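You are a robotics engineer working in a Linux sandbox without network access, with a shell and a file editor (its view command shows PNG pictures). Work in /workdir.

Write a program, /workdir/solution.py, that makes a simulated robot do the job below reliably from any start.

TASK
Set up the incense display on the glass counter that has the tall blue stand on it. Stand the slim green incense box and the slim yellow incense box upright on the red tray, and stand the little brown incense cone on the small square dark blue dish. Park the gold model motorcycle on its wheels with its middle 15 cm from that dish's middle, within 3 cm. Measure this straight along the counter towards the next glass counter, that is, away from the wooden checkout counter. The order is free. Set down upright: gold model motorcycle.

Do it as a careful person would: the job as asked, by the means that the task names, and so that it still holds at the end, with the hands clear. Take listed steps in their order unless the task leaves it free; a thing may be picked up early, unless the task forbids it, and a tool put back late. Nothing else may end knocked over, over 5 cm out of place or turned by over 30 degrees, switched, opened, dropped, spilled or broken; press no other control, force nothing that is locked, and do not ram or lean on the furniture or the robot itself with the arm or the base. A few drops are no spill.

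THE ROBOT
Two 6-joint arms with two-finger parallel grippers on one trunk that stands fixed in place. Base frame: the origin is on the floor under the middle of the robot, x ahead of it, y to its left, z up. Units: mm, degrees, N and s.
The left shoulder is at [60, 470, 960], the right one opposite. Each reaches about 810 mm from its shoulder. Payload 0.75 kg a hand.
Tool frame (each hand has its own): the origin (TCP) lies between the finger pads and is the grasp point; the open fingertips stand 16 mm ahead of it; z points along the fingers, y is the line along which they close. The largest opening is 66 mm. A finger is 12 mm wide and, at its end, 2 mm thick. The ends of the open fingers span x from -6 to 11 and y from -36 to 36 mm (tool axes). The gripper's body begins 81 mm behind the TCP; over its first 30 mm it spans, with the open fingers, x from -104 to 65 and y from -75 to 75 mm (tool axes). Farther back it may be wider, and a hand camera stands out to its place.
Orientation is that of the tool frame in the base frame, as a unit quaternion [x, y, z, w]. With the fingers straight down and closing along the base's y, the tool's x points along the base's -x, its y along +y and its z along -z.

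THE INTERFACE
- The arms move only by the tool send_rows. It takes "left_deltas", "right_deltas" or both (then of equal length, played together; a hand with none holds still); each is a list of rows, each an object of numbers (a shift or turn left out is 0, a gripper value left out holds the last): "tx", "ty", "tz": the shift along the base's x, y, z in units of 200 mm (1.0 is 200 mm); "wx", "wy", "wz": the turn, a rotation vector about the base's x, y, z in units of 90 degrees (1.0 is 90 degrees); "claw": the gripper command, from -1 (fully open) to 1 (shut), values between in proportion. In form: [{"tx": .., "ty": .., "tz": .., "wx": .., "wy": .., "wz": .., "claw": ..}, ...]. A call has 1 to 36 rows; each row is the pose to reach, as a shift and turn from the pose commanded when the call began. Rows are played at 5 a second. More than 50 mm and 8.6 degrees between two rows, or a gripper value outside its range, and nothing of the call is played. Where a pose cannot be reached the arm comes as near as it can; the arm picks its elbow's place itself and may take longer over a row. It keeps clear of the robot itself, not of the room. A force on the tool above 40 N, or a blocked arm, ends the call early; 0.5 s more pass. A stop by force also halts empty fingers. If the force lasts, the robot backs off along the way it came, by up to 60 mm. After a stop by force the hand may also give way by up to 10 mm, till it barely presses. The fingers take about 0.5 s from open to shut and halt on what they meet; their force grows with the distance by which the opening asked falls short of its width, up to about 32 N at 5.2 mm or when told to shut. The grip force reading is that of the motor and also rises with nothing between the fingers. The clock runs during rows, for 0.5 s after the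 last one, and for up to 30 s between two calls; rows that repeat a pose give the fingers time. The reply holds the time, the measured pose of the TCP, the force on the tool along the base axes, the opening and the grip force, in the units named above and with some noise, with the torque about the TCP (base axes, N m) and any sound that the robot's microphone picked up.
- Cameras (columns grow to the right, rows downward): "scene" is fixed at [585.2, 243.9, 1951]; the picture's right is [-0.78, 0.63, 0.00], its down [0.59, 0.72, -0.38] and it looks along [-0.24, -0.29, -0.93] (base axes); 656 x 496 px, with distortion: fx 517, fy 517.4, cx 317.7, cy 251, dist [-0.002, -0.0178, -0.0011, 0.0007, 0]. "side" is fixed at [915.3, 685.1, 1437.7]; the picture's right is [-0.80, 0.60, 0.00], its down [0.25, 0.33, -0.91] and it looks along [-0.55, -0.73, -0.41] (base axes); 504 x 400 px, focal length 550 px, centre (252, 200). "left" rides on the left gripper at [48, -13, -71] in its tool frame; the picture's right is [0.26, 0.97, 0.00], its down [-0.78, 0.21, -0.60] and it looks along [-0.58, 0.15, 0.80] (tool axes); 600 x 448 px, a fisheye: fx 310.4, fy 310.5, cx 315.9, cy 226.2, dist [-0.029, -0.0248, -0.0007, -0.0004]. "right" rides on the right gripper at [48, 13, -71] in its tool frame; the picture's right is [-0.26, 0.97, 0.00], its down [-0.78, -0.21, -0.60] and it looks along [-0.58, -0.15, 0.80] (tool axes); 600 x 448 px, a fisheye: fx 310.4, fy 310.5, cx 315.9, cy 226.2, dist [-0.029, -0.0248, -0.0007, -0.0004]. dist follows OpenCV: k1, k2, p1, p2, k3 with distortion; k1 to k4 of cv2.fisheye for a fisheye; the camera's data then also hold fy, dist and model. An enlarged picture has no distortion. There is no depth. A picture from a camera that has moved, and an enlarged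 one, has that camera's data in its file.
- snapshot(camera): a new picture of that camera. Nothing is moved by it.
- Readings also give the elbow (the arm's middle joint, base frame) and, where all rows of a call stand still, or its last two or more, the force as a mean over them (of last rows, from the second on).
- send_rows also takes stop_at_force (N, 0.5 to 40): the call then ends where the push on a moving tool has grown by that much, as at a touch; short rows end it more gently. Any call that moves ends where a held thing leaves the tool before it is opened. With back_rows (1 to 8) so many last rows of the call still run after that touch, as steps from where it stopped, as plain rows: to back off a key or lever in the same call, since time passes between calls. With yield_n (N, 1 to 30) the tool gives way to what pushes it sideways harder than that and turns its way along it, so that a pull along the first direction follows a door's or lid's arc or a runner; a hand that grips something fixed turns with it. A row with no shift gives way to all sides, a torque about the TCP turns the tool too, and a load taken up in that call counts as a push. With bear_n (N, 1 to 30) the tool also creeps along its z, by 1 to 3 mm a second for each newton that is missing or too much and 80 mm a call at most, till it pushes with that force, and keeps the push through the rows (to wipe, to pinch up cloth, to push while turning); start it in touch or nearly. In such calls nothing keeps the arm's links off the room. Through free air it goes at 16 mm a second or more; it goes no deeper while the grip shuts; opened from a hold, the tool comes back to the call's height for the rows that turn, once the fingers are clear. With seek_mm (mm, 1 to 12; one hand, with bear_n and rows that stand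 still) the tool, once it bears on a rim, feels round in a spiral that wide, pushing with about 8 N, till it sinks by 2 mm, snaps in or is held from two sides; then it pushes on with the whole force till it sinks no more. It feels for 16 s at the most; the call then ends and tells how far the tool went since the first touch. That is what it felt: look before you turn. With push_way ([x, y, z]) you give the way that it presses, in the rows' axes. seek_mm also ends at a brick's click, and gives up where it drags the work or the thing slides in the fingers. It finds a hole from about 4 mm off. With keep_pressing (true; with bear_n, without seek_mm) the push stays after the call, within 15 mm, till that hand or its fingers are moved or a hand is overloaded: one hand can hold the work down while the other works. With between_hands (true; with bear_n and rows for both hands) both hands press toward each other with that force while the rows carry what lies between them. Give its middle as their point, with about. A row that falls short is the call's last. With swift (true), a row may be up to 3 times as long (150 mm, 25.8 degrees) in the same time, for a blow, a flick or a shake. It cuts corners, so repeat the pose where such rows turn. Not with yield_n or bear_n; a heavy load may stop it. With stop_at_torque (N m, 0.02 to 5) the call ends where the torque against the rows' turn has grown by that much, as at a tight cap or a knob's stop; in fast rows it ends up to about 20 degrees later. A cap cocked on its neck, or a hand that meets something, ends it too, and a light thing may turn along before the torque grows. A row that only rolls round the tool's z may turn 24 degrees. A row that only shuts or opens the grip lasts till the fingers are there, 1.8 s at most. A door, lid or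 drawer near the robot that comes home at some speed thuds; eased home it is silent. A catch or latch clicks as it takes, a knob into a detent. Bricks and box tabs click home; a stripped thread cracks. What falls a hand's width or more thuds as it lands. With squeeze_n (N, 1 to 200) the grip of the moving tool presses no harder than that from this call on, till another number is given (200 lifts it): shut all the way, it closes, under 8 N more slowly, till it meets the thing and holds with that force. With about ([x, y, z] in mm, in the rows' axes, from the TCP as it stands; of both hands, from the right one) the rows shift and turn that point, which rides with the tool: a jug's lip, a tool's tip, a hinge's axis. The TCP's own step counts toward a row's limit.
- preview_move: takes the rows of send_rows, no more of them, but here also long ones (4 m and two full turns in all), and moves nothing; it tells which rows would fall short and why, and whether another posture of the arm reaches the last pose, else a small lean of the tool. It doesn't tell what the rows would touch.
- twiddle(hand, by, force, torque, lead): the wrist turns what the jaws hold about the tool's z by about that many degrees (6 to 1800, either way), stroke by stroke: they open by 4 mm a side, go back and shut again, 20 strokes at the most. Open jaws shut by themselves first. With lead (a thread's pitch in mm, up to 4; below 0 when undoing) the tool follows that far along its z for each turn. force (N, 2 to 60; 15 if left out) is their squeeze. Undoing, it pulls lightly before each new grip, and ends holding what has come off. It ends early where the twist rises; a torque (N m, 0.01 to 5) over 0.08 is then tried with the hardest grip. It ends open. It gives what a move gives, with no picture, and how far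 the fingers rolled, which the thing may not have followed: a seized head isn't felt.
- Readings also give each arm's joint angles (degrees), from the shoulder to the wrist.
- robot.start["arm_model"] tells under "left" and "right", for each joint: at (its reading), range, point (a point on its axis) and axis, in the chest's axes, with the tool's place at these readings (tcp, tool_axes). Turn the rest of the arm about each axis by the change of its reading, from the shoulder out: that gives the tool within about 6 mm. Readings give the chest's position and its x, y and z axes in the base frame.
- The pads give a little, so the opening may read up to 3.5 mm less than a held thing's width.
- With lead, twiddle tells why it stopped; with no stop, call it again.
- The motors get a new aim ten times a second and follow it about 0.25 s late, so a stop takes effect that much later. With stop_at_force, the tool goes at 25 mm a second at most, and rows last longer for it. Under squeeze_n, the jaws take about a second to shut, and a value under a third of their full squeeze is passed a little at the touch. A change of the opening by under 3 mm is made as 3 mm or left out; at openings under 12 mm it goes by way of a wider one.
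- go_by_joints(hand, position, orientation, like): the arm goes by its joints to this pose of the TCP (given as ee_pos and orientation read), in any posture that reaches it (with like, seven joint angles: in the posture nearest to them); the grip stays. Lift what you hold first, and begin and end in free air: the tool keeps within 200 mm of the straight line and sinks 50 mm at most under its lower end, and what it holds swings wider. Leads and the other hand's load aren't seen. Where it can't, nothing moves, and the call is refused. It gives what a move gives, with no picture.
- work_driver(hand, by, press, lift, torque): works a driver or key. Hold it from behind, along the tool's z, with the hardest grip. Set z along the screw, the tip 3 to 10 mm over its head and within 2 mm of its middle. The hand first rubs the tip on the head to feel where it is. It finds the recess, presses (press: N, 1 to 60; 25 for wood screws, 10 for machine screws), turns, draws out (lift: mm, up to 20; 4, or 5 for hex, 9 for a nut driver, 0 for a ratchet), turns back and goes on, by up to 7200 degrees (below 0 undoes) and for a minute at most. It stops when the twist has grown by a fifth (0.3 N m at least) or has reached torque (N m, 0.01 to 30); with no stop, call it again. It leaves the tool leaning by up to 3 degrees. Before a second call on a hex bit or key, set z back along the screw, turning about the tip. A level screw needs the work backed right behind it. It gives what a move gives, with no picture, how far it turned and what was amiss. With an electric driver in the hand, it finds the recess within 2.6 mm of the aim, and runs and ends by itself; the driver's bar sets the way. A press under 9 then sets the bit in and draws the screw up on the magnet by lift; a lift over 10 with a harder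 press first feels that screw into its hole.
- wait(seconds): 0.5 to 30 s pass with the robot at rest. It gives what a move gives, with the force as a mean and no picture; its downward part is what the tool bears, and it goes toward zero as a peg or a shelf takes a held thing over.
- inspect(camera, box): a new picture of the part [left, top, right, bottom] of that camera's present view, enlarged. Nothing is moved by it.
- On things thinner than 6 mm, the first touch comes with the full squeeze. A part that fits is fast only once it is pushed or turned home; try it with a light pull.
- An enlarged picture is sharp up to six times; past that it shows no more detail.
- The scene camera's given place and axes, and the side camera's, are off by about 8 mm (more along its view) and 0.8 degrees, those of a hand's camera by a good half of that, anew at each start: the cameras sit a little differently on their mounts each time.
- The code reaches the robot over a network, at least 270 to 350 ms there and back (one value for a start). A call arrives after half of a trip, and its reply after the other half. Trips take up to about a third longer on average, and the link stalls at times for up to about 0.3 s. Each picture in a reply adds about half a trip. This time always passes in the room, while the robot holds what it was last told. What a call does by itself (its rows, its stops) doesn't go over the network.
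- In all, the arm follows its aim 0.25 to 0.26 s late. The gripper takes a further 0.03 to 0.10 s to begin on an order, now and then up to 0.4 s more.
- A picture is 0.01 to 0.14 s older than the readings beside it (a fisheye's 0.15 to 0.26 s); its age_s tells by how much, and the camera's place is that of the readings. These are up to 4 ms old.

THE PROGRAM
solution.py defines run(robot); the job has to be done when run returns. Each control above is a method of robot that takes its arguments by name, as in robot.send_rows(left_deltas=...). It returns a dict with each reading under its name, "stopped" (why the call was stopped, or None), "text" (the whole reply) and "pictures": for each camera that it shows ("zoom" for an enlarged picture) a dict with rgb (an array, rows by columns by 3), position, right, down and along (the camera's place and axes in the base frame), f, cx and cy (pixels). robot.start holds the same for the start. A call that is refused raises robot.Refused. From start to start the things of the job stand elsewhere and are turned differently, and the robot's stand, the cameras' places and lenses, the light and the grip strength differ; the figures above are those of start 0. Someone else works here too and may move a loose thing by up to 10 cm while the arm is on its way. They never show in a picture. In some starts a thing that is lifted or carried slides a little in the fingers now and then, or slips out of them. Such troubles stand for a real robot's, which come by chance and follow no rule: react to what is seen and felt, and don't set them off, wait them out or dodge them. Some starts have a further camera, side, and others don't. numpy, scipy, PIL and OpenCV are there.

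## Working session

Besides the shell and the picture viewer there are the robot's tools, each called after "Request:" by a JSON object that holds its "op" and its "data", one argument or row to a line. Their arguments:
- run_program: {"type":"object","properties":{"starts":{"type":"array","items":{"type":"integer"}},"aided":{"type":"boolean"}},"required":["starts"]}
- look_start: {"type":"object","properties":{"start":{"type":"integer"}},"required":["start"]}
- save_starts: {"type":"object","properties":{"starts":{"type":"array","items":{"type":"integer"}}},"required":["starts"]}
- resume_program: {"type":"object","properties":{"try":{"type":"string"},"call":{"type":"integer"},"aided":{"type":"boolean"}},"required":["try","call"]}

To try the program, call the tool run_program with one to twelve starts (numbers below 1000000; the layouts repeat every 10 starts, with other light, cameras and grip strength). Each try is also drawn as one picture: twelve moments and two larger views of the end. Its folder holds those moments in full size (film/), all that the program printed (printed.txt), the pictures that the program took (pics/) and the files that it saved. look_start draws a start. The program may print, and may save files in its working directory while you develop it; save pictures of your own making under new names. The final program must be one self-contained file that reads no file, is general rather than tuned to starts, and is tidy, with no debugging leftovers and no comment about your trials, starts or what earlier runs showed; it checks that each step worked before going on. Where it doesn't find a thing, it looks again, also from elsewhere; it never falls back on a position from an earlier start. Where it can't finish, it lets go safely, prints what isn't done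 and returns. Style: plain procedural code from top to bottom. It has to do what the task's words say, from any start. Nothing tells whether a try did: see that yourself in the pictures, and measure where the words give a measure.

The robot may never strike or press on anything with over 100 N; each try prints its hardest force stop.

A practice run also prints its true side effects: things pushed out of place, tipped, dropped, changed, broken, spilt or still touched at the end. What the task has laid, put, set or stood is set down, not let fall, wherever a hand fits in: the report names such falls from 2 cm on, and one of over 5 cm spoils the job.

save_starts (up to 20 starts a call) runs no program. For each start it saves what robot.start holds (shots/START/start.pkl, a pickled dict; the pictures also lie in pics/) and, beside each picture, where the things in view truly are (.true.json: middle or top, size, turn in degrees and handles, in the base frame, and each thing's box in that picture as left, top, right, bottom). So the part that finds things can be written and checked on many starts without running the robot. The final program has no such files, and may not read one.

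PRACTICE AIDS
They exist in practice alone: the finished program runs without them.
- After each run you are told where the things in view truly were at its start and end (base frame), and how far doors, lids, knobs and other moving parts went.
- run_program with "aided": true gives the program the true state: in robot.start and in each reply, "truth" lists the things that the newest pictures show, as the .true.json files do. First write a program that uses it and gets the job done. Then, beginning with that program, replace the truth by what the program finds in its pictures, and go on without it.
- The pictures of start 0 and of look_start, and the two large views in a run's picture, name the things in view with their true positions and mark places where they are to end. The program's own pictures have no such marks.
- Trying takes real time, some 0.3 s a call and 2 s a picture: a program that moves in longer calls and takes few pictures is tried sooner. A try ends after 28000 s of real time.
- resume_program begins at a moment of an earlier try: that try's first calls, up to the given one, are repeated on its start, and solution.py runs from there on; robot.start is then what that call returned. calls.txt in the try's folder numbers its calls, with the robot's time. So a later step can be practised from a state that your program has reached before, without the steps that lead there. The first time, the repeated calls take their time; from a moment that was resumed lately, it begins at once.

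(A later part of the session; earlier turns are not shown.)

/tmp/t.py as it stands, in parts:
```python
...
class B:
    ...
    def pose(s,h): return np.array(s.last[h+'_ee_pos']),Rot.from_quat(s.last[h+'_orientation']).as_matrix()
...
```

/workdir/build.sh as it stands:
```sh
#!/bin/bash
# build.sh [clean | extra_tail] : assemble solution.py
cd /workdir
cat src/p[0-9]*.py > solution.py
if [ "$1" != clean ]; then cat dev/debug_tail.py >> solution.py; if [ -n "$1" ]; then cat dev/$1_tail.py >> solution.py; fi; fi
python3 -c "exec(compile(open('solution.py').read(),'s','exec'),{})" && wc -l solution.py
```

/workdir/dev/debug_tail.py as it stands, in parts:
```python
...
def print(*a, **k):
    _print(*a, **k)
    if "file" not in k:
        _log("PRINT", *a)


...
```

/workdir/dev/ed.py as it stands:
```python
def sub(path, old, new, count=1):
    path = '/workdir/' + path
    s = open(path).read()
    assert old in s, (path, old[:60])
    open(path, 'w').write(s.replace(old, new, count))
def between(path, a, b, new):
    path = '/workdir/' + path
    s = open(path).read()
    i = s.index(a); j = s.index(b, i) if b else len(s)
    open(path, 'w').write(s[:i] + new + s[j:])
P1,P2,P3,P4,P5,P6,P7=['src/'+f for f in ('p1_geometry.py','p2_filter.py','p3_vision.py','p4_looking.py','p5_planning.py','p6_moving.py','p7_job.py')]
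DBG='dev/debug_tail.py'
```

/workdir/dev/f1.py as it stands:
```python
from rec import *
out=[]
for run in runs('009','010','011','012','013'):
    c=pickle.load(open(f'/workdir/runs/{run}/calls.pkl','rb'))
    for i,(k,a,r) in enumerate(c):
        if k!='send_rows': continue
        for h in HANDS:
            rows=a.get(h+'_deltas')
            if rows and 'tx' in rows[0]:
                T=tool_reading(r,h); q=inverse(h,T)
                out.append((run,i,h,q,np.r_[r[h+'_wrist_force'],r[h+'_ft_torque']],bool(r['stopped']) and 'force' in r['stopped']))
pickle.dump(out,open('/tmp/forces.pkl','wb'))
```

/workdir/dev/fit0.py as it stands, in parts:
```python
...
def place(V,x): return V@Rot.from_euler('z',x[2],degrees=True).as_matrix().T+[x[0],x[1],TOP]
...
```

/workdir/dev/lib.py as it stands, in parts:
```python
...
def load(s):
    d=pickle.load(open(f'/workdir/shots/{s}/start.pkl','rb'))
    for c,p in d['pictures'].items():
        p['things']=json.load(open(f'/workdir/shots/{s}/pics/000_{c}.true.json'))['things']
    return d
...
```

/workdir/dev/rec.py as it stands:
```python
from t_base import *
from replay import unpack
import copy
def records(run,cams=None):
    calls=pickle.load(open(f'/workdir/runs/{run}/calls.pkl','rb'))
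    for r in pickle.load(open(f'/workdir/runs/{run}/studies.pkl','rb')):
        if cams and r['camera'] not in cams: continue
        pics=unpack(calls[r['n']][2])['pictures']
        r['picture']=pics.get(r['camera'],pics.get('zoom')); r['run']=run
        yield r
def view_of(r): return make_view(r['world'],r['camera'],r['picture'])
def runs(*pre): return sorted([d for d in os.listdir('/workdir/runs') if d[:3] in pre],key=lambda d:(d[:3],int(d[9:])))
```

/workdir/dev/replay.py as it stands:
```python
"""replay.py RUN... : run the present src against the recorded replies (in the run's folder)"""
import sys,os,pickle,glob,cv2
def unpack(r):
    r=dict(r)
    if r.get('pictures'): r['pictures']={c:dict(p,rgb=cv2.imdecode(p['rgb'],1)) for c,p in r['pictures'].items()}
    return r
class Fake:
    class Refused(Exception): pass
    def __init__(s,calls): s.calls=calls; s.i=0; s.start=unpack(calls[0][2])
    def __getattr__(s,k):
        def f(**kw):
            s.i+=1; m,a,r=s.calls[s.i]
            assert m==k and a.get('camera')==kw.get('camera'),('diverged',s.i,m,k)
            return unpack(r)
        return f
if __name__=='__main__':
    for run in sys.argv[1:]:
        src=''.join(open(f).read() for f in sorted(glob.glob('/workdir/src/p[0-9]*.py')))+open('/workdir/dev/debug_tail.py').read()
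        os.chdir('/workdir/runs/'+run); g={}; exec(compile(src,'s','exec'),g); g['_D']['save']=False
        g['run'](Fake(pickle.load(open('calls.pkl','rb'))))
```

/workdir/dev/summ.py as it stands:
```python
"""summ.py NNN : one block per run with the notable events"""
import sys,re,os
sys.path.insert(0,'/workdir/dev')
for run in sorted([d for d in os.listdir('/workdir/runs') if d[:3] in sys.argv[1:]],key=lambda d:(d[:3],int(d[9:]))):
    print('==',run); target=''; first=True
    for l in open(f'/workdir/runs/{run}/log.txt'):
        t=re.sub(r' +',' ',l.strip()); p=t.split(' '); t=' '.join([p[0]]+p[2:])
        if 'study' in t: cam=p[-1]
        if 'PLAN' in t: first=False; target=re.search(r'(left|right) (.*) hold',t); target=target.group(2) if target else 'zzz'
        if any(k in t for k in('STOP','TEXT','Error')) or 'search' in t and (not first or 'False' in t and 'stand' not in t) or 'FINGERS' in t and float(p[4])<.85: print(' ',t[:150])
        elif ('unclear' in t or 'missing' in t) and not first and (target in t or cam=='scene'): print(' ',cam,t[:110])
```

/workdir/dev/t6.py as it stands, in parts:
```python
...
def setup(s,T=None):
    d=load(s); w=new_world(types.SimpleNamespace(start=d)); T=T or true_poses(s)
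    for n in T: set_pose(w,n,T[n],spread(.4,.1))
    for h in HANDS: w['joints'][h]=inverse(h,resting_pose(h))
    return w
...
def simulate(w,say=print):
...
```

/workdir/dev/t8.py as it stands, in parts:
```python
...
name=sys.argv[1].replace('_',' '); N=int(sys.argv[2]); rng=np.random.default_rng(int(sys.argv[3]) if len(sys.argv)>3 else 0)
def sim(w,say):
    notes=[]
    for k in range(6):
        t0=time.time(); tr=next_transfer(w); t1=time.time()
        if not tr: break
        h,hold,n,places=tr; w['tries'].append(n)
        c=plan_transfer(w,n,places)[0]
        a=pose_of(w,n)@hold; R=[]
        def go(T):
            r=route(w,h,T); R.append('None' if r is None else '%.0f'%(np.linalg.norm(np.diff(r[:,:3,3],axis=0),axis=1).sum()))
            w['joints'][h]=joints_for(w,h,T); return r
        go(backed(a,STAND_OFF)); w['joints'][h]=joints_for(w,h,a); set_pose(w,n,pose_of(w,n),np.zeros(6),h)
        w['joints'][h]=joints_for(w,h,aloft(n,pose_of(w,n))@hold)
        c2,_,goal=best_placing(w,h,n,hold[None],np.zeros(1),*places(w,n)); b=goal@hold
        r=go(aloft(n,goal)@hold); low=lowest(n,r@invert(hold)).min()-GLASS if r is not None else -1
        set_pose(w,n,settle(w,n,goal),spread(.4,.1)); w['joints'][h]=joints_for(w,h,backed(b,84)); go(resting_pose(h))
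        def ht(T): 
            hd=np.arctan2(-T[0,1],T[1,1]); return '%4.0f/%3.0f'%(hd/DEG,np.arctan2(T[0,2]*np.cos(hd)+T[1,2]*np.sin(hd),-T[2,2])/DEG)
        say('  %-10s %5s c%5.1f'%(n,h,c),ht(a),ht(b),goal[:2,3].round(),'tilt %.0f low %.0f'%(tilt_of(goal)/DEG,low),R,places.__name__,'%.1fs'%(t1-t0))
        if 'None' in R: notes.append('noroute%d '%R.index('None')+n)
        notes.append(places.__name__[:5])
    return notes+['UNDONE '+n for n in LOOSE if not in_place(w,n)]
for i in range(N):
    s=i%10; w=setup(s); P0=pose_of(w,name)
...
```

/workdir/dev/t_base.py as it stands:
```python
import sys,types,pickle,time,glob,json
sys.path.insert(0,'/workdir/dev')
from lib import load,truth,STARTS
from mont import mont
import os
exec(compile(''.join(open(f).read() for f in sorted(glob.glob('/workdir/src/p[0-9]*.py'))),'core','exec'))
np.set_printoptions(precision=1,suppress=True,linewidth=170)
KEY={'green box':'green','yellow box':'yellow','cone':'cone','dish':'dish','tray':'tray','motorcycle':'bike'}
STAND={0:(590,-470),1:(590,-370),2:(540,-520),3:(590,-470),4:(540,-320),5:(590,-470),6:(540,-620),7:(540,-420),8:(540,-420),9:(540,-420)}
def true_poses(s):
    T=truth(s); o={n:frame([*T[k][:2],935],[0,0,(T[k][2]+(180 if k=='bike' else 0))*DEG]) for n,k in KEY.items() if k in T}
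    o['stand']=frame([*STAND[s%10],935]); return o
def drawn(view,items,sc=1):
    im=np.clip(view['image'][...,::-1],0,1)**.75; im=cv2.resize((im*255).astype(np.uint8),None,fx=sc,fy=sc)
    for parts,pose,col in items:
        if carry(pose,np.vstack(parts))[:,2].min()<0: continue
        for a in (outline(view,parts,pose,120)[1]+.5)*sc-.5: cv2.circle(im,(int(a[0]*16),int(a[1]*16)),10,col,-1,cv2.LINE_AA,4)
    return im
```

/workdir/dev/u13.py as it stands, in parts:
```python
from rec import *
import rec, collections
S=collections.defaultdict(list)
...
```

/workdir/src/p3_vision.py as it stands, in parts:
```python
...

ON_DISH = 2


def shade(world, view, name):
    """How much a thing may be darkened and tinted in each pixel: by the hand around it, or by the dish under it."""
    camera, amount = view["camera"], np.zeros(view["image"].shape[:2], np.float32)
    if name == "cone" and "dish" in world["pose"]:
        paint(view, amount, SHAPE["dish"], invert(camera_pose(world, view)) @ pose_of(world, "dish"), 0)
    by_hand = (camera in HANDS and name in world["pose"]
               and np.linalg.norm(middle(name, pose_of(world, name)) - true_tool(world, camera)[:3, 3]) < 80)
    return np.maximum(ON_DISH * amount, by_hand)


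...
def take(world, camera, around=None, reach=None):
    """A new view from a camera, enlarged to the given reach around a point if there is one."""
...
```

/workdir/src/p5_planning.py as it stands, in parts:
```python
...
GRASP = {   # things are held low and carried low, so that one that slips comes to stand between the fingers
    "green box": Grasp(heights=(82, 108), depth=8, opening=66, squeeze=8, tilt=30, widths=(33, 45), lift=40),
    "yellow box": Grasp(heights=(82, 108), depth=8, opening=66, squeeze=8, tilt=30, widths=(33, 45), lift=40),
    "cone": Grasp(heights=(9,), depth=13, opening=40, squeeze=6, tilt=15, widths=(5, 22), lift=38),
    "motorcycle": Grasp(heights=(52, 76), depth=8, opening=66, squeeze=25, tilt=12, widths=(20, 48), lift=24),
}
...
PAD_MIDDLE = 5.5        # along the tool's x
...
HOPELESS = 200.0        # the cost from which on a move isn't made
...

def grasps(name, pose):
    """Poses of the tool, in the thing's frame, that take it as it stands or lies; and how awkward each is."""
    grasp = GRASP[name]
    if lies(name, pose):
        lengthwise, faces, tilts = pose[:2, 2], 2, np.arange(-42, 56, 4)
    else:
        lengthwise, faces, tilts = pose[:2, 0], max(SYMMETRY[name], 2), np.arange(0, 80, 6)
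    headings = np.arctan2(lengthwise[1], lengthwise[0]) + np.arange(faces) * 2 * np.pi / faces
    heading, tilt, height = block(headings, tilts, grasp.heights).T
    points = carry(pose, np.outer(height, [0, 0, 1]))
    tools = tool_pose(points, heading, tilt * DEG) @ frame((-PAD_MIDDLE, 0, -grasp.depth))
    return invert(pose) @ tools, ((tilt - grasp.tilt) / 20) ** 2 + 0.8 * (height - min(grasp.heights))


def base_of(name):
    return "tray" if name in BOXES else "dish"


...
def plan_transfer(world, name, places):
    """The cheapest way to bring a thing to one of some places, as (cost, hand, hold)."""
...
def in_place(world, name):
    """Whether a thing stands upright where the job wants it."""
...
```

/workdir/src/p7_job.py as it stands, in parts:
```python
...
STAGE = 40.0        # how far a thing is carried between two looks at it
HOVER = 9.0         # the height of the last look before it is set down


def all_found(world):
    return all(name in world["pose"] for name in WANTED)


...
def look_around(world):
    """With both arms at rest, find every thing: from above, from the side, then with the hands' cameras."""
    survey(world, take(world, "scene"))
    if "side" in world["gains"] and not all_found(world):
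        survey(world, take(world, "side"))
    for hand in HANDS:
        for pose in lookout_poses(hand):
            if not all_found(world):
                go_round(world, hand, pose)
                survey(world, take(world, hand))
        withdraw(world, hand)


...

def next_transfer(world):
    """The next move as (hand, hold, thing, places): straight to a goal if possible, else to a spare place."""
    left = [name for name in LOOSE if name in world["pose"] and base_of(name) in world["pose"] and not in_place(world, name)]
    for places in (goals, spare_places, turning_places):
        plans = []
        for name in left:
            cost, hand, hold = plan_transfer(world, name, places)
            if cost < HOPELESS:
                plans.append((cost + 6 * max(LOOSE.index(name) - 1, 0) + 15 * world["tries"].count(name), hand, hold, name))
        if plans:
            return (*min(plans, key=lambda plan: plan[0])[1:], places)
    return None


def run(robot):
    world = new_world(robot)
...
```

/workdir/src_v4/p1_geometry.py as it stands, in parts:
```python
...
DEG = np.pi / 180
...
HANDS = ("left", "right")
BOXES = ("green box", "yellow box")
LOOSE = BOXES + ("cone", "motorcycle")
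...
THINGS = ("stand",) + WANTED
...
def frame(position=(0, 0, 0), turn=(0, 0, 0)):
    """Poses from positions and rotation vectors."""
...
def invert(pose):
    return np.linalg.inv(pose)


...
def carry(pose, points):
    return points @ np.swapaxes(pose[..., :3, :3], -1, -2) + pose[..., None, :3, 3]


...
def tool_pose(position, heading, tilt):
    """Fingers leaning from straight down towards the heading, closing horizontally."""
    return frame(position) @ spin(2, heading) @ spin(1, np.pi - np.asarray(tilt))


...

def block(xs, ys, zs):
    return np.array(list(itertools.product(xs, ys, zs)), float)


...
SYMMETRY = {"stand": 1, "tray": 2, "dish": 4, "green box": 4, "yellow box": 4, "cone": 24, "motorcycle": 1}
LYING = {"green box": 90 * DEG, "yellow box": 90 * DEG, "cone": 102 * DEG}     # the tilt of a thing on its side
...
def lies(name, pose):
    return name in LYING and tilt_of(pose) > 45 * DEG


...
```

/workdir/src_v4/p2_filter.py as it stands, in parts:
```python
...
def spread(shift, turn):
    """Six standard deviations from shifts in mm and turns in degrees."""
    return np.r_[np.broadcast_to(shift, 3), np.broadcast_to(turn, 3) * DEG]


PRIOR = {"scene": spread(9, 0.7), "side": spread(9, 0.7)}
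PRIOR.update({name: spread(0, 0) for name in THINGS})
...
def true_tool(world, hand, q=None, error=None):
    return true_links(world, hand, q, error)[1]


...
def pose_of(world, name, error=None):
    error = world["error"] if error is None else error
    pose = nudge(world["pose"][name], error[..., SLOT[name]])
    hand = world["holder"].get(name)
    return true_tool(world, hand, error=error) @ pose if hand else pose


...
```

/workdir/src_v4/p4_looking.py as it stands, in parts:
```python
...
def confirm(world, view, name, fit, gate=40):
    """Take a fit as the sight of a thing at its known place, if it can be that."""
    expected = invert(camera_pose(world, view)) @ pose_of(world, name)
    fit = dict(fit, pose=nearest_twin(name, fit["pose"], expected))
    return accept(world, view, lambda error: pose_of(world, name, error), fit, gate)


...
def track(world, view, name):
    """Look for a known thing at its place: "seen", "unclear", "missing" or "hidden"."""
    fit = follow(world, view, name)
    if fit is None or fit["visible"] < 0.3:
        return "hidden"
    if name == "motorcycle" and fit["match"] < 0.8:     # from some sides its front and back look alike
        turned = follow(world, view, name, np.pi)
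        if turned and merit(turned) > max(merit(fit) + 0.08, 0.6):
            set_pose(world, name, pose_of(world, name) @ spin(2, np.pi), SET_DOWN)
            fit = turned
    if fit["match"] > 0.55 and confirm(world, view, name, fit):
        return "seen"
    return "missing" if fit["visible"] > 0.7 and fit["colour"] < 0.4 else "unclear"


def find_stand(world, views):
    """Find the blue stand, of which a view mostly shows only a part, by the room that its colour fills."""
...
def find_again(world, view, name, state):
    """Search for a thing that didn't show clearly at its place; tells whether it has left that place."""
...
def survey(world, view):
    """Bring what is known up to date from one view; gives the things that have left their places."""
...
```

```bash
cd /workdir/dev && cat > e13.py <<'EOF'
from ed import *
sub(P3,'ON_DISH = 2\n\n\n','')
sub(P3,'ON_DISH * amount','2 * amount')
sub(P4,'''    if fit["match"] > 0.55 and confirm(world, view, name, fit):
        return "seen"
''','''    if fit["match"] > 0.55 and confirm(world, view, name, fit):
        return "seen"
    rough = dict(fit, noise=fit["noise"] + np.diag(spread(2, 2) ** 2))      # a glaring top is missing from the outline
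    if name in BOXES and fit["match"] > 0.75 and confirm(world, view, name, rough, 20):
        return "seen"
''')
between(P5,'def grasps(','def base_of(','''def grasps(name, pose):
    """Poses of the tool, in the thing's frame, that take it as it stands or lies; and how awkward each is."""
    grasp = GRASP[name]
    if lies(name, pose):
        lengthwise, faces, tilts = pose[:2, 2], 2, np.arange(-42, 56, 4)
    else:
        lengthwise, faces, tilts = pose[:2, 0], max(SYMMETRY[name], 2), np.arange(0, 80, 6)
    skews = np.arange(-30, 31, 10) if name == "cone" and lies(name, pose) else [0]      # the pads turn it straight
    headings = np.arctan2(lengthwise[1], lengthwise[0]) + np.arange(faces) * 2 * np.pi / faces
    heading, skew, tilt, height = block(headings, skews, tilts, grasp.heights).T
    points = carry(pose, np.outer(height, [0, 0, 1]))
    tools = tool_pose(points, heading + skew * DEG, tilt * DEG) @ frame((-PAD_MIDDLE, 0, -grasp.depth))
    awkward = ((tilt - grasp.tilt) / 20) ** 2 + (skew / 4) ** 2 + 0.8 * (height - min(grasp.heights))
    return invert(pose) @ tools, awkward


''')
sub(P7,'''    survey(world, take(world, "scene"))
    if "side" in world["gains"] and not all_found(world):''','''    view = take(world, "scene")
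    survey(world, view)
    for name in LYING:      # from aslant, a standing thing can look like a lying one
        if name in world["pose"] and lies(name, pose_of(world, name)):
            find_again(world, view, name, "unclear")
    if "side" in world["gains"] and not all_found(world):''')
EOF
python3 e13.py; cat > u14.py <<'EOF'
from rec import *
import t8sim
EOF
python3 - <<'EOF'
s=open('/workdir/dev/t8.py').read()
a=s.index('def sim('); b=s.index('for i in range(N)')
open('/workdir/dev/u14.py','w').write('from rec import *\n'+s[a:b]+'''
for r in records('017_start33',['scene']):
    if r['n'] in (147,189):
        w=r['world']; print(pose_of(w,'cone')[:3,2:].T); print(sim(w,print))
''')
EOF
time python3 u14.py
```

```text
[[  0.8   0.5  -0.2]
 [640.4 146.5 947.3]]Traceback (most recent call last):
  File "/workdir/dev/u14.py", line 27, in <module>
    w=r['world']; print(pose_of(w,'cone')[:3,2:].T); print(sim(w,print))
                                                           ~~~^^^^^^^^^
  File "/workdir/dev/u14.py", line 5, in sim
    t0=time.time(); tr=next_transfer(w); t1=time.time()
                       ~~~~~~~~~~~~~^^^
  File "core", line 1513, in next_transfer
  File "core", line 1137, in plan_transfer
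  File "core", line 1022, in grasps
TypeError: block() takes 3 positional arguments but 4 were given

real	0m0.850s
user	0m0.845s
sys	0m0.137s
```

```bash
cd /workdir/dev && python3 - <<'EOF'
from ed import *
sub(P1,'''def block(xs, ys, zs):
    return np.array(list(itertools.product(xs, ys, zs)), float)''','''def block(*axes):
    """Every combination of some values along each axis."""
    return np.array(list(itertools.product(*axes)), float)''')
EOF
time python3 u14.py
```

```text
[[  0.8   0.5  -0.2]
 [640.4 146.5 947.3]]
  motorcycle  left c  7.5    0/ 30  -15/ 30 [636. 284.] tilt 0 low 24 ['254', '194', '452'] goals 0.1s
  cone        left c121.0    1/ 50 -120/ 50 [390.  45.] tilt 102 low 38 ['487', '272', '446'] turning_places 0.5s
  cone       right c  7.7   90/ 42 -105/-42 [389.  -5.] tilt 18 low 32 ['457', '215', '463'] spare_places 3.0s
  cone        left c  6.4  -90/ 48  -30/ 48 [636. 134.] tilt 0 low 38 ['419', '276', '502'] goals 0.1s
['goals', 'turni', 'spare', 'goals']
[[  0.8   0.5  -0.2]
 [643.5 146.5 948. ]]
  cone        left c129.1    1/ 50 -135/ 50 [394. 104.] tilt 102 low 38 ['491', '257', '422'] turning_places 0.4s
  cone       right c  8.8   75/ 46 -105/-44 [389.  -3.] tilt 12 low 31 ['502', '235', '445'] spare_places 2.9s
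  cone        left c  5.3   -0/ 48  -30/ 48 [637. 135.] tilt 0 low 38 ['471', '284', '503'] goals 0.1s
['turni', 'spare', 'goals']
real	0m22.493s
user	0m21.531s
sys	0m0.798s
```

```bash
cd /workdir && cat > dev/resume_tail.py <<'EOF'


_run2, _new_world = run, new_world


def new_world(robot):
    world = _new_world(robot)
    world["last seen"]["cone"] = np.array([630.0, 130.0, 940.0])
    return world


class _Resumed:
    def __init__(self, robot):
        self.robot = robot
        self.start = dict(robot.wait(seconds=0.5), pictures={c: robot.snapshot(camera=c)["pictures"][c] for c in ("scene", "left", "right")})

    def __getattr__(self, key):
        return getattr(self.robot, key)


def run(robot):
    _run2(_Resumed(robot))
EOF
./build.sh resume; tail -3 runs/017_start33/calls.txt
```

```text
1719 solution.py
187 297.7 s send_rows
188 303.4 s send_rows
189 303.9 s snapshot
```

Request:
{"op": "resume_program", "data": {
  "try": "017_start33",
  "call": 188,
  "aided": true
}}

```text
start 33: the program ran to its end; ended at 581 s after 174 calls; force stops 0; side effects: none; picture: runs/018_start33/film.png
truly, at the start (base frame, mm): incense box middle [384.0, -152.0, 1005.0], turned 59.0 degrees; rolling tray top [699.0, -127.0, 939.0], turned 157.0 degrees; incense box middle [364.0, 40.0, 1005.0], turned 27.0 degrees; incense cone middle [553.0, 90.0, 951.0], turned 152.0 degrees; incense dish top [636.0, 131.0, 939.0], turned 180.0 degrees; gold motorcycle ornament middle [446.0, 305.0, 980.0], turned 180.0 degrees; far case glass top top [595.0, -185.0, 935.0], turned 90.0 degrees; rolling paper box middle [430.0, 501.0, 1000.0], turned 92.0 degrees; pouch pack middle [561.0, -418.0, 1147.0], turned 90.0 degrees; incense dish middle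 [636.0, 131.0, 939.0], turned 180.0 degrees; rolling paper box middle [430.0, 501.0, 974.0], turned 90.0 degrees; glass pipe middle [466.0, -57.0, 729.0], turned 89.0 degrees; glass pipe middle [462.0, -152.0, 729.0], turned 87.0 degrees
truly, at the end (base frame, mm): incense box middle [664.0, -161.0, 1009.0], turned 119.0 degrees; rolling tray top [699.0, -128.0, 939.0], turned 158.0 degrees; incense box middle [618.0, -95.0, 1009.0], turned 15.0 degrees; incense cone middle [636.0, 128.0, 955.0], turned -96.0 degrees; incense dish top [632.0, 127.0, 939.0], turned 173.0 degrees; gold motorcycle ornament middle [635.0, 278.0, 980.0], turned 166.0 degrees; far case glass top top [595.0, -185.0, 935.0], turned 90.0 degrees; rolling paper box middle [430.0, 501.0, 1000.0], turned 92.0 degrees; rolling paper box middle [430.0, 501.0, 974.0], turned 90.0 degrees; rolling paper box middle [430.0, 501.0, 948.0], turned 84.0 degrees; blue counter display middle [590.0, -470.0, 1110.0], turned 90.0 degrees; pouch pack middle [561.0, -418.0, 1147.0], turned 90.0 degrees; pouch pack middle [562.0, -476.0, 1147.0], turned 90.0 degrees; cone carton middle [410.0, -750.0, 1107.0], turned 92.0 degrees; cone carton middle [410.0, -750.0, 992.0], turned 92.0 degrees
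The display is set up.
calls 170, robot time 580, cpu 30
```

```bash
cd /workdir && cat src/p[0-9]*.py > /tmp/all.py && wc -l /tmp/all.py && awk 'length>120{print FILENAME":"FNR": "length": "$0}' src/*.py; python3 -m pyflakes /tmp/all.py 2>&1 | head; python3 - <<'EOF'
import ast,re
s=open('/tmp/all.py').read(); t=ast.parse(s)
names=[n.name for n in t.body if isinstance(n,(ast.FunctionDef,ast.ClassDef))]+[x.id for n in t.body if isinstance(n,ast.Assign) for tg in n.targets for x in ast.walk(tg) if isinstance(x,ast.Name)]
print([n for n in names if len(re.findall(r'\b'+n+r'\b',s))<2])
EOF
```

```text
1541 /tmp/all.py
src/p3_vision.py:153: 124:         tool, opening = eye @ true_tool(world, hand, view.get("joints") if hand == camera else None), world["opening"][hand]
src/p5_planning.py:248: 123:     bearing, heading, radius, height = (np.interp(share, [0, 1], pair) for pair in (bearings, headings, np.hypot(x, y), z))
src/p7_job.py:198: 125:     left = [name for name in LOOSE if name in world["pose"] and base_of(name) in world["pose"] and not in_place(world, name)]
src/p7_job.py:204: 124:                 plans.append((cost + 6 * max(LOOSE.index(name) - 1, 0) + 15 * world["tries"].count(name), hand, hold, name))
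python3.13: No module named pyflakes
[]
```

```bash
cd /workdir/dev && cat > e14.py <<'EOF'
from ed import *
between(P2,'PRIOR = {"scene"','SLOT = ','''ARM_PRIOR = {"joints": np.array([0.8, 0.8, 1.0, 2.5, 2.5, 2.5]) * DEG, "sag": np.array([0.5, 0.5, 0.5]) * DEG,
             "base": spread(4, 0.5), "tool": spread(1, 0.3), "mount": spread(4.5, 0.45)}
PRIOR = {"scene": spread(9, 0.7), "side": spread(9, 0.7),
         **{name: spread(0, 0) for name in THINGS},
         **{hand + " " + part: ARM_PRIOR[part] for hand in HANDS for part in ARM_PRIOR}}
''')
sub(P3,'''        tool, opening = eye @ true_tool(world, hand, view.get("joints") if hand == camera else None), world["opening"][hand]
        if hand == camera:
''','''        opening = world["opening"][hand]
        if hand == camera:
            tool = eye @ true_tool(world, hand, view["joints"])
''')
sub(P5,'''    bearing, heading, radius, height = (np.interp(share, [0, 1], pair) for pair in (bearings, headings, np.hypot(x, y), z))
''','''    bearing, heading, radius, height = np.linspace(*np.c_[bearings, headings, np.hypot(x, y), z], count).T
''')
between(P7,'def next_transfer(','def run(','''def next_transfer(world):
    """The next move as (hand, hold, thing, places): straight to a goal if possible, else to a spare place."""
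    waiting = [name for name in LOOSE if {name, base_of(name)} <= set(world["pose"]) and not in_place(world, name)]
    for places in (goals, spare_places, turning_places):
        plans = []
        for name in waiting:
            cost, hand, hold = plan_transfer(world, name, places)
            if cost < HOPELESS:
                plans.append((cost + DELAY[name] + 15 * world["tries"].count(name), hand, hold, name))
        if plans:
            return (*min(plans, key=lambda plan: plan[0])[1:], places)
    return None


''')
sub(P7,'''HOVER = 9.0         # the height of the last look before it is set down
''','''HOVER = 9.0         # the height of the last look before it is set down
DELAY = {"green box": 0, "yellow box": 0, "cone": 6, "motorcycle": 12}      # the order, other things being equal
''')
EOF
python3 e14.py; cd ..; awk 'length>120{print FILENAME":"FNR": "length": "$0}' src/*.py; ./build.sh; cd dev; python3 - <<'EOF'
from t6 import *
for s in (6,8): print(simulate(setup(s)))
EOF
rm -rf ../runs/009_* ../runs/010_*/pics ../runs/011_*/pics
```

```text
1696 solution.py
  yellow box  right cost   4.3  -42/60   30/60 [ 714.2 -295.6] [32.7 67.  40.1 27.8] ['219/104', '857/62', '494/83'] goals 3.2s 3.9s
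  green box   right cost   2.1    6/42   15/42 [ 633.4 -266.2] [23.8 72.2 -5.8 42.3] ['293/104', '140/66', '435/79'] goals 0.8s 1.8s
  cone        right cost   2.1   42/36   45/36 [ 510. -102.] [23.5 83.5  7.  37.4] ['474/74', '79/59', '439/89'] goals 0.1s 0.9s
  motorcycle   left cost  26.6   -0/48  -15/48 [510.  48.] [27.7 70.6 37.6 46.5] ['446/72', '86/61', '467/78'] goals 0.0s 1.3s
[]
  green box   right cost   0.9   58/48   45/48 [541.5 -50. ] [27.3 69.4  6.5 35.6] ['441/96', '274/63', '479/74'] goals 5.6s 5.1s
  yellow box  right cost   1.6  -22/30   30/30 [ 514.8 -134.3] [21.9 70.5 -4.6 58. ] ['282/84', '180/63', '450/69'] goals 1.4s 2.1s
  cone         left cost   0.6  -39/24  -30/24 [549. 151.] [30.9 67.1  1.7 58. ] ['232/104', '219/62', '453/67'] goals 0.2s 1.0s
  motorcycle   left cost   2.3   -0/18   -0/18 [549. 301.] [21.1 75.   7.  67.2] ['212/101', '173/71', '388/67'] goals 0.0s 1.3s
[]
```

Request:
{"op": "run_program", "data": {
  "starts": [43,53,47,56,42,45,49,44],
  "aided": true
}}

```text
start 43: the program ran to its end; ended at 318 s after 193 calls; force stops 0; side effects: none; picture: runs/019_start43/film.png
truly, at the start (base frame, mm): incense box middle [384.0, -152.0, 1005.0], turned 59.0 degrees; rolling tray top [699.0, -127.0, 939.0], turned 157.0 degrees; incense box middle [364.0, 40.0, 1005.0], turned 27.0 degrees; incense cone middle [553.0, 90.0, 951.0], turned 152.0 degrees; incense dish top [636.0, 131.0, 939.0], turned 180.0 degrees; gold motorcycle ornament middle [446.0, 305.0, 980.0], turned 180.0 degrees; far case glass top top [595.0, -185.0, 935.0], turned 90.0 degrees; rolling paper box middle [430.0, 501.0, 1000.0], turned 92.0 degrees; rolling paper box middle [430.0, 501.0, 974.0], turned 90.0 degrees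; rolling paper box middle [430.0, 501.0, 948.0], turned 84.0 degrees; incense dish middle [636.0, 131.0, 939.0], turned 180.0 degrees; pouch pack middle [561.0, -418.0, 1147.0], turned 90.0 degrees; glass pipe middle [454.0, 230.0, 729.0], turned 89.0 degrees; glass pipe middle [461.0, 134.0, 729.0], turned 86.0 degrees; blue counter display middle [590.0, -470.0, 1110.0], turned 90.0 degrees; glass pipe middle [462.0, -152.0, 729.0], turned 87.0 degrees
truly, at the end (base frame, mm): incense box middle [690.0, -145.0, 1009.0], turned 105.0 degrees; rolling tray top [700.0, -126.0, 939.0], turned 158.0 degrees; incense box middle [604.0, -133.0, 1009.0], turned 30.0 degrees; incense cone middle [640.0, 132.0, 955.0], turned 151.0 degrees; incense dish top [636.0, 130.0, 939.0], turned 180.0 degrees; gold motorcycle ornament middle [635.0, 279.0, 980.0], turned 165.0 degrees; far case glass top top [595.0, -185.0, 935.0], turned 90.0 degrees; rolling paper box middle [430.0, 501.0, 1000.0], turned 92.0 degrees; rolling paper box middle [430.0, 501.0, 974.0], turned 90.0 degrees; rolling paper box middle [430.0, 501.0, 948.0], turned 84.0 degrees; blue counter display middle [590.0, -470.0, 1110.0], turned 90.0 degrees; pouch pack middle [561.0, -418.0, 1147.0], turned 90.0 degrees; pouch pack middle [562.0, -476.0, 1147.0], turned 90.0 degrees; cone carton middle [410.0, -750.0, 1107.0], turned 92.0 degrees; cone carton middle [410.0, -750.0, 992.0], turned 92.0 degrees
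The display is set up.
calls 193, robot time 317, cpu 36

start 53: the program ran to its end; ended at 313 s after 193 calls; force stops 0; side effects: none; picture: runs/019_start53/film.png
truly, at the start (base frame, mm): incense box middle [384.0, -152.0, 1005.0], turned 59.0 degrees; rolling tray top [699.0, -127.0, 939.0], turned 158.0 degrees; incense box middle [364.0, 40.0, 1005.0], turned 27.0 degrees; incense cone middle [553.0, 90.0, 951.0], turned 152.0 degrees; incense dish top [636.0, 131.0, 939.0], turned -180.0 degrees; gold motorcycle ornament middle [446.0, 305.0, 980.0], turned -180.0 degrees; far case glass top top [595.0, -185.0, 935.0], turned 90.0 degrees; rolling paper box middle [430.0, 501.0, 1000.0], turned 92.0 degrees; rolling paper box middle [430.0, 501.0, 974.0], turned 90.0 degrees; incense dish middle [636.0, 131.0, 939.0], turned -180.0 degrees; rolling paper box middle [430.0, 501.0, 948.0], turned 84.0 degrees; pouch pack middle [561.0, -418.0, 1147.0], turned 90.0 degrees; glass pipe middle [466.0, -56.0, 729.0], turned 89.0 degrees; glass pipe middle [462.0, -152.0, 729.0], turned 87.0 degrees
truly, at the end (base frame, mm): incense box middle [685.0, -163.0, 1009.0], turned 121.0 degrees; rolling tray top [699.0, -127.0, 939.0], turned 157.0 degrees; incense box middle [607.0, -131.0, 1009.0], turned 30.0 degrees; incense cone middle [637.0, 132.0, 955.0], turned 150.0 degrees; incense dish top [636.0, 131.0, 939.0], turned 180.0 degrees; gold motorcycle ornament middle [637.0, 280.0, 980.0], turned 166.0 degrees; far case glass top top [595.0, -185.0, 935.0], turned 90.0 degrees; rolling paper box middle [430.0, 501.0, 1000.0], turned 92.0 degrees; rolling paper box middle [430.0, 501.0, 974.0], turned 90.0 degrees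; rolling paper box middle [430.0, 501.0, 948.0], turned 84.0 degrees; blue counter display middle [590.0, -470.0, 1110.0], turned 90.0 degrees; pouch pack middle [561.0, -418.0, 1147.0], turned 90.0 degrees; pouch pack middle [562.0, -476.0, 1147.0], turned 90.0 degrees; pouch pack middle [561.0, -534.0, 1147.0], turned 90.0 degrees; cone carton middle [410.0, -750.0, 1107.0], turned 92.0 degrees; cone carton middle [410.0, -750.0, 992.0], turned 92.0 degrees
The display is set up.
calls 193, robot time 313, cpu 38

start 47: the program ran to its end; ended at 318 s after 207 calls; force stops 0; side effects: none; picture: runs/019_start47/film.png
truly, at the start (base frame, mm): incense box middle [423.0, -231.0, 1005.0], turned -28.0 degrees; rolling tray top [633.0, -75.0, 939.0], turned -92.0 degrees; incense box middle [298.0, -49.0, 1005.0], turned -97.0 degrees; incense cone middle [289.0, 144.0, 951.0], turned -52.0 degrees; incense dish top [599.0, 152.0, 939.0], turned -180.0 degrees; gold motorcycle ornament middle [338.0, 230.0, 980.0], turned -180.0 degrees; far case glass top top [545.0, -135.0, 935.0], turned 90.0 degrees; blue counter display middle [540.0, -420.0, 1110.0], turned 90.0 degrees; pouch pack middle [512.0, -426.0, 1147.0], turned 90.0 degrees; pouch pack middle [511.0, -368.0, 1147.0], turned 90.0 degrees; pouch pack middle [511.0, -484.0, 1147.0], turned 90.0 degrees; cone carton middle [360.0, -700.0, 1107.0], turned 92.0 degrees; pouch pack middle [577.0, -426.0, 1062.0], turned 90.0 degrees; pouch pack middle [577.0, -368.0, 1062.0], turned 90.0 degrees; pouch pack middle [579.0, -484.0, 1062.0], turned 90.0 degrees; cone carton middle [360.0, -700.0, 992.0], turned 92.0 degrees
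truly, at the end (base frame, mm): incense box middle [588.0, -160.0, 1009.0], turned 15.0 degrees; rolling tray top [633.0, -75.0, 939.0], turned -92.0 degrees; incense box middle [613.0, -53.0, 1009.0], turned -74.0 degrees; incense cone middle [597.0, 152.0, 955.0], turned -111.0 degrees; incense dish top [599.0, 152.0, 939.0], turned 180.0 degrees; gold motorcycle ornament middle [601.0, 301.0, 980.0], turned -179.0 degrees; far case glass top top [545.0, -135.0, 935.0], turned 90.0 degrees; rolling paper box middle [380.0, 528.0, 1000.0], turned 92.0 degrees; rolling paper box middle [380.0, 528.0, 974.0], turned 90.0 degrees; blue counter display middle [540.0, -420.0, 1110.0], turned 90.0 degrees; rolling paper box middle [380.0, 528.0, 948.0], turned 84.0 degrees; cone carton middle [360.0, -700.0, 1107.0], turned 92.0 degrees; pouch pack middle [512.0, -426.0, 1147.0], turned 90.0 degrees; pouch pack middle [511.0, -484.0, 1147.0], turned 90.0 degrees; pouch pack middle [511.0, -368.0, 1147.0], turned 90.0 degrees; cone carton middle [360.0, -700.0, 992.0], turned 92.0 degrees
The display is set up.
calls 207, robot time 318, cpu 40

start 56: the program ran to its end; ended at 321 s after 199 calls; force stops 0; side effects: none; picture: runs/019_start56/film.png
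truly, at the start (base frame, mm): incense box middle [412.0, -374.0, 1005.0], turned -42.0 degrees; rolling tray top [701.0, -269.0, 939.0], turned 160.0 degrees; incense box middle [494.0, -264.0, 1005.0], turned -85.0 degrees; incense cone middle [517.0, -23.0, 951.0], turned 71.0 degrees; incense dish top [510.0, -102.0, 939.0], turned 180.0 degrees; gold motorcycle ornament middle [567.0, 113.0, 980.0], turned 180.0 degrees; far case glass top top [545.0, -335.0, 935.0], turned 90.0 degrees; cone carton middle [360.0, -900.0, 1107.0], turned 92.0 degrees; lighter carton middle [400.0, 700.0, 1065.0], turned 110.0 degrees; blue counter display middle [540.0, -620.0, 1110.0], turned 90.0 degrees; cone carton middle [360.0, -900.0, 992.0], turned 92.0 degrees; pouch pack middle [511.0, -685.0, 1147.0], turned 90.0 degrees; pouch pack middle [512.0, -626.0, 1147.0], turned 90.0 degrees; glass taster middle [582.0, 579.0, 1034.0], turned 100.0 degrees; pouch pack middle [511.0, -568.0, 1147.0], turned 90.0 degrees; glass taster middle [578.0, 605.0, 1034.0], turned 100.0 degrees
truly, at the end (base frame, mm): incense box middle [694.0, -288.0, 1009.0], turned 29.0 degrees; rolling tray top [705.0, -268.0, 939.0], turned 160.0 degrees; incense box middle [607.0, -277.0, 1009.0], turned -75.0 degrees; incense cone middle [510.0, -102.0, 955.0], turned 74.0 degrees; incense dish top [510.0, -102.0, 939.0], turned 180.0 degrees; gold motorcycle ornament middle [510.0, 46.0, 980.0], turned 165.0 degrees; far case glass top top [545.0, -335.0, 935.0], turned 90.0 degrees; blue counter display middle [540.0, -620.0, 1110.0], turned 90.0 degrees; pouch pack middle [511.0, -568.0, 1147.0], turned 90.0 degrees; lighter carton middle [400.0, 700.0, 1065.0], turned 110.0 degrees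; pouch pack middle [512.0, -626.0, 1147.0], turned 90.0 degrees; pouch pack middle [511.0, -685.0, 1147.0], turned 90.0 degrees; rolling paper box middle [531.0, 280.0, 1000.0], turned 92.0 degrees; rolling paper box middle [531.0, 280.0, 974.0], turned 90.0 degrees; pouch pack middle [577.0, -568.0, 1062.0], turned 90.0 degrees; rolling paper box middle [531.0, 280.0, 948.0], turned 84.0 degrees
The yellow box has slid in the fingers.
The yellow box has slid in the fingers.
The display is set up.
calls 199, robot time 320, cpu 40

start 42: the program ran to its end; ended at 339 s after 201 calls; force stops 0; side effects: none; picture: runs/019_start42/film.png
truly, at the start (base frame, mm): incense box middle [393.0, -203.0, 1005.0], turned -11.0 degrees; rolling tray top [615.0, -82.0, 939.0], turned -128.0 degrees; incense box middle [370.0, 27.0, 1005.0], turned -15.0 degrees; incense cone middle [295.0, 151.0, 951.0], turned 107.0 degrees; incense dish top [547.0, 150.0, 939.0], turned -180.0 degrees; gold motorcycle ornament middle [370.0, 261.0, 980.0], turned -180.0 degrees; far case glass top top [545.0, -235.0, 935.0], turned 90.0 degrees; blue counter display middle [540.0, -520.0, 1110.0], turned 90.0 degrees; pouch pack middle [511.0, -468.0, 1147.0], turned 90.0 degrees; pouch pack middle [512.0, -526.0, 1147.0], turned 90.0 degrees; pouch pack middle [511.0, -584.0, 1147.0], turned 90.0 degrees; pouch pack middle [577.0, -468.0, 1062.0], turned 90.0 degrees; incense dish middle [547.0, 150.0, 939.0], turned -180.0 degrees; pouch pack middle [577.0, -526.0, 1062.0], turned 90.0 degrees; pouch pack middle [579.0, -584.0, 1062.0], turned 90.0 degrees; rolling paper box middle [380.0, 515.0, 1000.0], turned 92.0 degrees
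truly, at the end (base frame, mm): incense box middle [595.0, -176.0, 1009.0], turned 45.0 degrees; rolling tray top [616.0, -81.0, 939.0], turned -128.0 degrees; incense box middle [584.0, -87.0, 1009.0], turned -60.0 degrees; incense cone middle [548.0, 150.0, 955.0], turned 112.0 degrees; incense dish top [548.0, 150.0, 939.0], turned -180.0 degrees; gold motorcycle ornament middle [546.0, 300.0, 980.0], turned 180.0 degrees; far case glass top top [545.0, -235.0, 935.0], turned 90.0 degrees; rolling paper box middle [380.0, 515.0, 1000.0], turned 92.0 degrees; rolling paper box middle [380.0, 515.0, 974.0], turned 90.0 degrees; rolling paper box middle [380.0, 515.0, 948.0], turned 84.0 degrees; blue counter display middle [540.0, -520.0, 1110.0], turned 90.0 degrees; pouch pack middle [511.0, -468.0, 1147.0], turned 90.0 degrees; pouch pack middle [512.0, -526.0, 1147.0], turned 90.0 degrees; pouch pack middle [511.0, -584.0, 1147.0], turned 90.0 degrees; cone carton middle [360.0, -800.0, 1107.0], turned 92.0 degrees; pouch pack middle [577.0, -468.0, 1062.0], turned 90.0 degrees
Trying again: the cone isn't where it was
The display is set up.
calls 201, robot time 338, cpu 40

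start 45: the program ran to its end; ended at 292 s after 175 calls; force stops 0; side effects: none; picture: runs/019_start45/film.png
truly, at the start (base frame, mm): incense box middle [400.0, -283.0, 1005.0], turned -180.0 degrees; rolling tray top [596.0, -91.0, 939.0], turned 80.0 degrees; incense box middle [392.0, -198.0, 1005.0], turned -4.0 degrees; incense cone middle [371.0, 13.0, 951.0], turned 180.0 degrees; incense dish top [455.0, 147.0, 939.0], turned -180.0 degrees; gold motorcycle ornament middle [439.0, 228.0, 980.0], turned -180.0 degrees; far case glass top top [595.0, -185.0, 935.0], turned 90.0 degrees; incense dish middle [455.0, 147.0, 939.0], turned -180.0 degrees; pouch pack middle [561.0, -418.0, 1147.0], turned 90.0 degrees; rolling tray middle [596.0, -91.0, 944.0], turned 80.0 degrees; blue counter display middle [590.0, -470.0, 1110.0], turned 90.0 degrees; pouch pack middle [562.0, -476.0, 1147.0], turned 90.0 degrees; pouch pack middle [627.0, -418.0, 1062.0], turned 90.0 degrees; rolling paper box middle [430.0, 479.0, 1000.0], turned 92.0 degrees; glass pipe middle [462.0, -152.0, 729.0], turned 87.0 degrees; rolling paper box middle [430.0, 479.0, 974.0], turned 90.0 degrees
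truly, at the end (base frame, mm): incense box middle [565.0, -149.0, 1009.0], turned -150.0 degrees; rolling tray top [596.0, -91.0, 939.0], turned 80.0 degrees; incense box middle [579.0, -64.0, 1009.0], turned 44.0 degrees; incense cone middle [456.0, 147.0, 955.0], turned -97.0 degrees; incense dish top [455.0, 147.0, 939.0], turned -180.0 degrees; gold motorcycle ornament middle [454.0, 298.0, 980.0], turned 180.0 degrees; far case glass top top [595.0, -185.0, 935.0], turned 90.0 degrees; rolling paper box middle [430.0, 479.0, 1000.0], turned 92.0 degrees; rolling paper box middle [430.0, 479.0, 974.0], turned 90.0 degrees; rolling paper box middle [430.0, 479.0, 948.0], turned 84.0 degrees; blue counter display middle [590.0, -470.0, 1110.0], turned 90.0 degrees; pouch pack middle [561.0, -418.0, 1147.0], turned 90.0 degrees; pouch pack middle [562.0, -476.0, 1147.0], turned 90.0 degrees; cone carton middle [410.0, -750.0, 1107.0], turned 92.0 degrees; cone carton middle [410.0, -750.0, 992.0], turned 92.0 degrees
The display is set up.
calls 175, robot time 292, cpu 35

start 49: the simulator could not run this start; take another

start 44: the program ran to its end; ended at 333 s after 205 calls; force stops 0; side effects: none; picture: runs/019_start44/film.png
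truly, at the start (base frame, mm): incense box middle [313.0, -125.0, 1005.0], turned -14.0 degrees; rolling tray top [581.0, -51.0, 939.0], turned -83.0 degrees; incense box middle [323.0, 43.0, 1005.0], turned 176.0 degrees; incense cone middle [386.0, 162.0, 951.0], turned -93.0 degrees; incense dish top [549.0, 164.0, 939.0], turned -180.0 degrees; gold motorcycle ornament middle [442.0, 292.0, 980.0], turned -180.0 degrees; far case glass top top [545.0, -35.0, 935.0], turned 90.0 degrees; cone carton middle [360.0, -600.0, 1107.0], turned 92.0 degrees; blue counter display middle [540.0, -320.0, 1110.0], turned 90.0 degrees; pouch pack middle [511.0, -384.0, 1147.0], turned 90.0 degrees; pouch pack middle [512.0, -326.0, 1147.0], turned 90.0 degrees; cone carton middle [360.0, -600.0, 992.0], turned 92.0 degrees; pouch pack middle [511.0, -268.0, 1147.0], turned 90.0 degrees; pouch pack middle [579.0, -384.0, 1062.0], turned 90.0 degrees; pouch pack middle [577.0, -326.0, 1062.0], turned 90.0 degrees; pouch pack middle [577.0, -268.0, 1062.0], turned 90.0 degrees
truly, at the end (base frame, mm): incense box middle [553.0, 12.0, 1009.0], turned 45.0 degrees; rolling tray top [581.0, -51.0, 939.0], turned -83.0 degrees; incense box middle [567.0, -117.0, 1009.0], turned 90.0 degrees; incense cone middle [549.0, 165.0, 955.0], turned -79.0 degrees; incense dish top [549.0, 164.0, 939.0], turned 180.0 degrees; gold motorcycle ornament middle [549.0, 312.0, 980.0], turned -180.0 degrees; far case glass top top [545.0, -35.0, 935.0], turned 90.0 degrees; cone carton middle [360.0, -600.0, 1107.0], turned 92.0 degrees; cone carton middle [360.0, -600.0, 992.0], turned 92.0 degrees; blue counter display middle [540.0, -320.0, 1110.0], turned 90.0 degrees; rolling paper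 box middle [420.0, 580.0, 1000.0], turned 92.0 degrees; rolling paper box middle [420.0, 580.0, 974.0], turned 90.0 degrees; pouch pack middle [511.0, -384.0, 1147.0], turned 90.0 degrees; pouch pack middle [512.0, -326.0, 1147.0], turned 90.0 degrees; rolling paper box middle [420.0, 580.0, 948.0], turned 84.0 degrees; pouch pack middle [511.0, -268.0, 1147.0], turned 90.0 degrees
The motorcycle has slid in the fingers.
The display is set up.
calls 205, robot time 332, cpu 44
```

```bash
cd /workdir/dev && python3 summ.py 018 019 | grep -v " stand " | cut -c1-150 | head -50; sed -i "s/runs('009','010','011','012','013')/runs('017','018','019')/" f1.py; python3 f1.py; python3 - <<'EOF'
from rec import *
import collections
D=pickle.load(open('/tmp/forces.pkl','rb')); G=collections.defaultdict(list)
for run,i,h,q,W,st in D: G[run].append((np.linalg.norm(W[:3]),q[2]/DEG))
for k,a in G.items():
    a=np.array(a); print(k,'maxF %.0f min elbow %.0f'%(a[:,0].max(),a[:,1].min()),end=' | ')
EOF
```

```text
== 018_start33
  14 FINGERS right 0.76 [ 8.7 -6. -6.4]
  scene 46 dish unclear m0.96 v0.91 c0.90 e[2. 6. 0.4] y6 t0/0
  47 search scene dish True [629.9 129.6 935. ] e[-2.1 2.6 0.5] y-1 t0/0
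  76 search scene cone True [397. 46.9 943.3] e[-3.9 0.9 0. ] y0 t102/101
== 019_start42
  left 114 cone missing m0.12 v1.00 c0.19 e[-35. 79.5 0.3] y0 t0/0
  114 search left cone True [330.9 74.8 935. ] e[0.9 1.8 0. ] y0 t0/0
== 019_start43
== 019_start44
  scene 23 green box unclear m0.53 v1.00 c0.98 e[4.8 0.7 0.1] y-0 t0/0
  25 search scene green box True [327.7 43.6 935.1] e[4.7 0.7 0.1] y-0 t0/0
  scene 28 green box unclear m0.53 v1.00 c0.98 e[4.6 0.7 0.1] y-0 t0/0
  30 search scene green box True [327.6 43.6 935.1] e[4.6 0.7 0.1] y-0 t0/0
  scene 33 green box unclear m0.53 v1.00 c0.98 e[4.5 0.8 0.1] y-0 t0/0
  35 search scene green box True [327.4 43.7 935.1] e[4.5 0.8 0.1] y-0 t0/0
== 019_start45
== 019_start47
== 019_start53
== 019_start56
017_start28 maxF 25 min elbow 63 | 017_start29 maxF 24 min elbow 60 | 017_start30 maxF 26 min elbow 61 | 017_start31 maxF 26 min elbow 62 | 017_start33 maxF 32 min elbow 56 | 017_start34 maxF 27 min elbow 60 | 017_start37 maxF 28 min elbow 57 | 017_start46 maxF 27 min elbow 61 | 018_start33 maxF 28 min elbow 55 | 019_start42 maxF 24 min elbow 59 | 019_start43 maxF 31 min elbow 57 | 019_start44 maxF 29 min elbow 60 | 019_start45 maxF 24 min elbow 63 | 019_start47 maxF 28 min elbow 59 | 019_start53 maxF 31 min elbow 57 | 019_start56 maxF 27 min elbow 59 | 
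```

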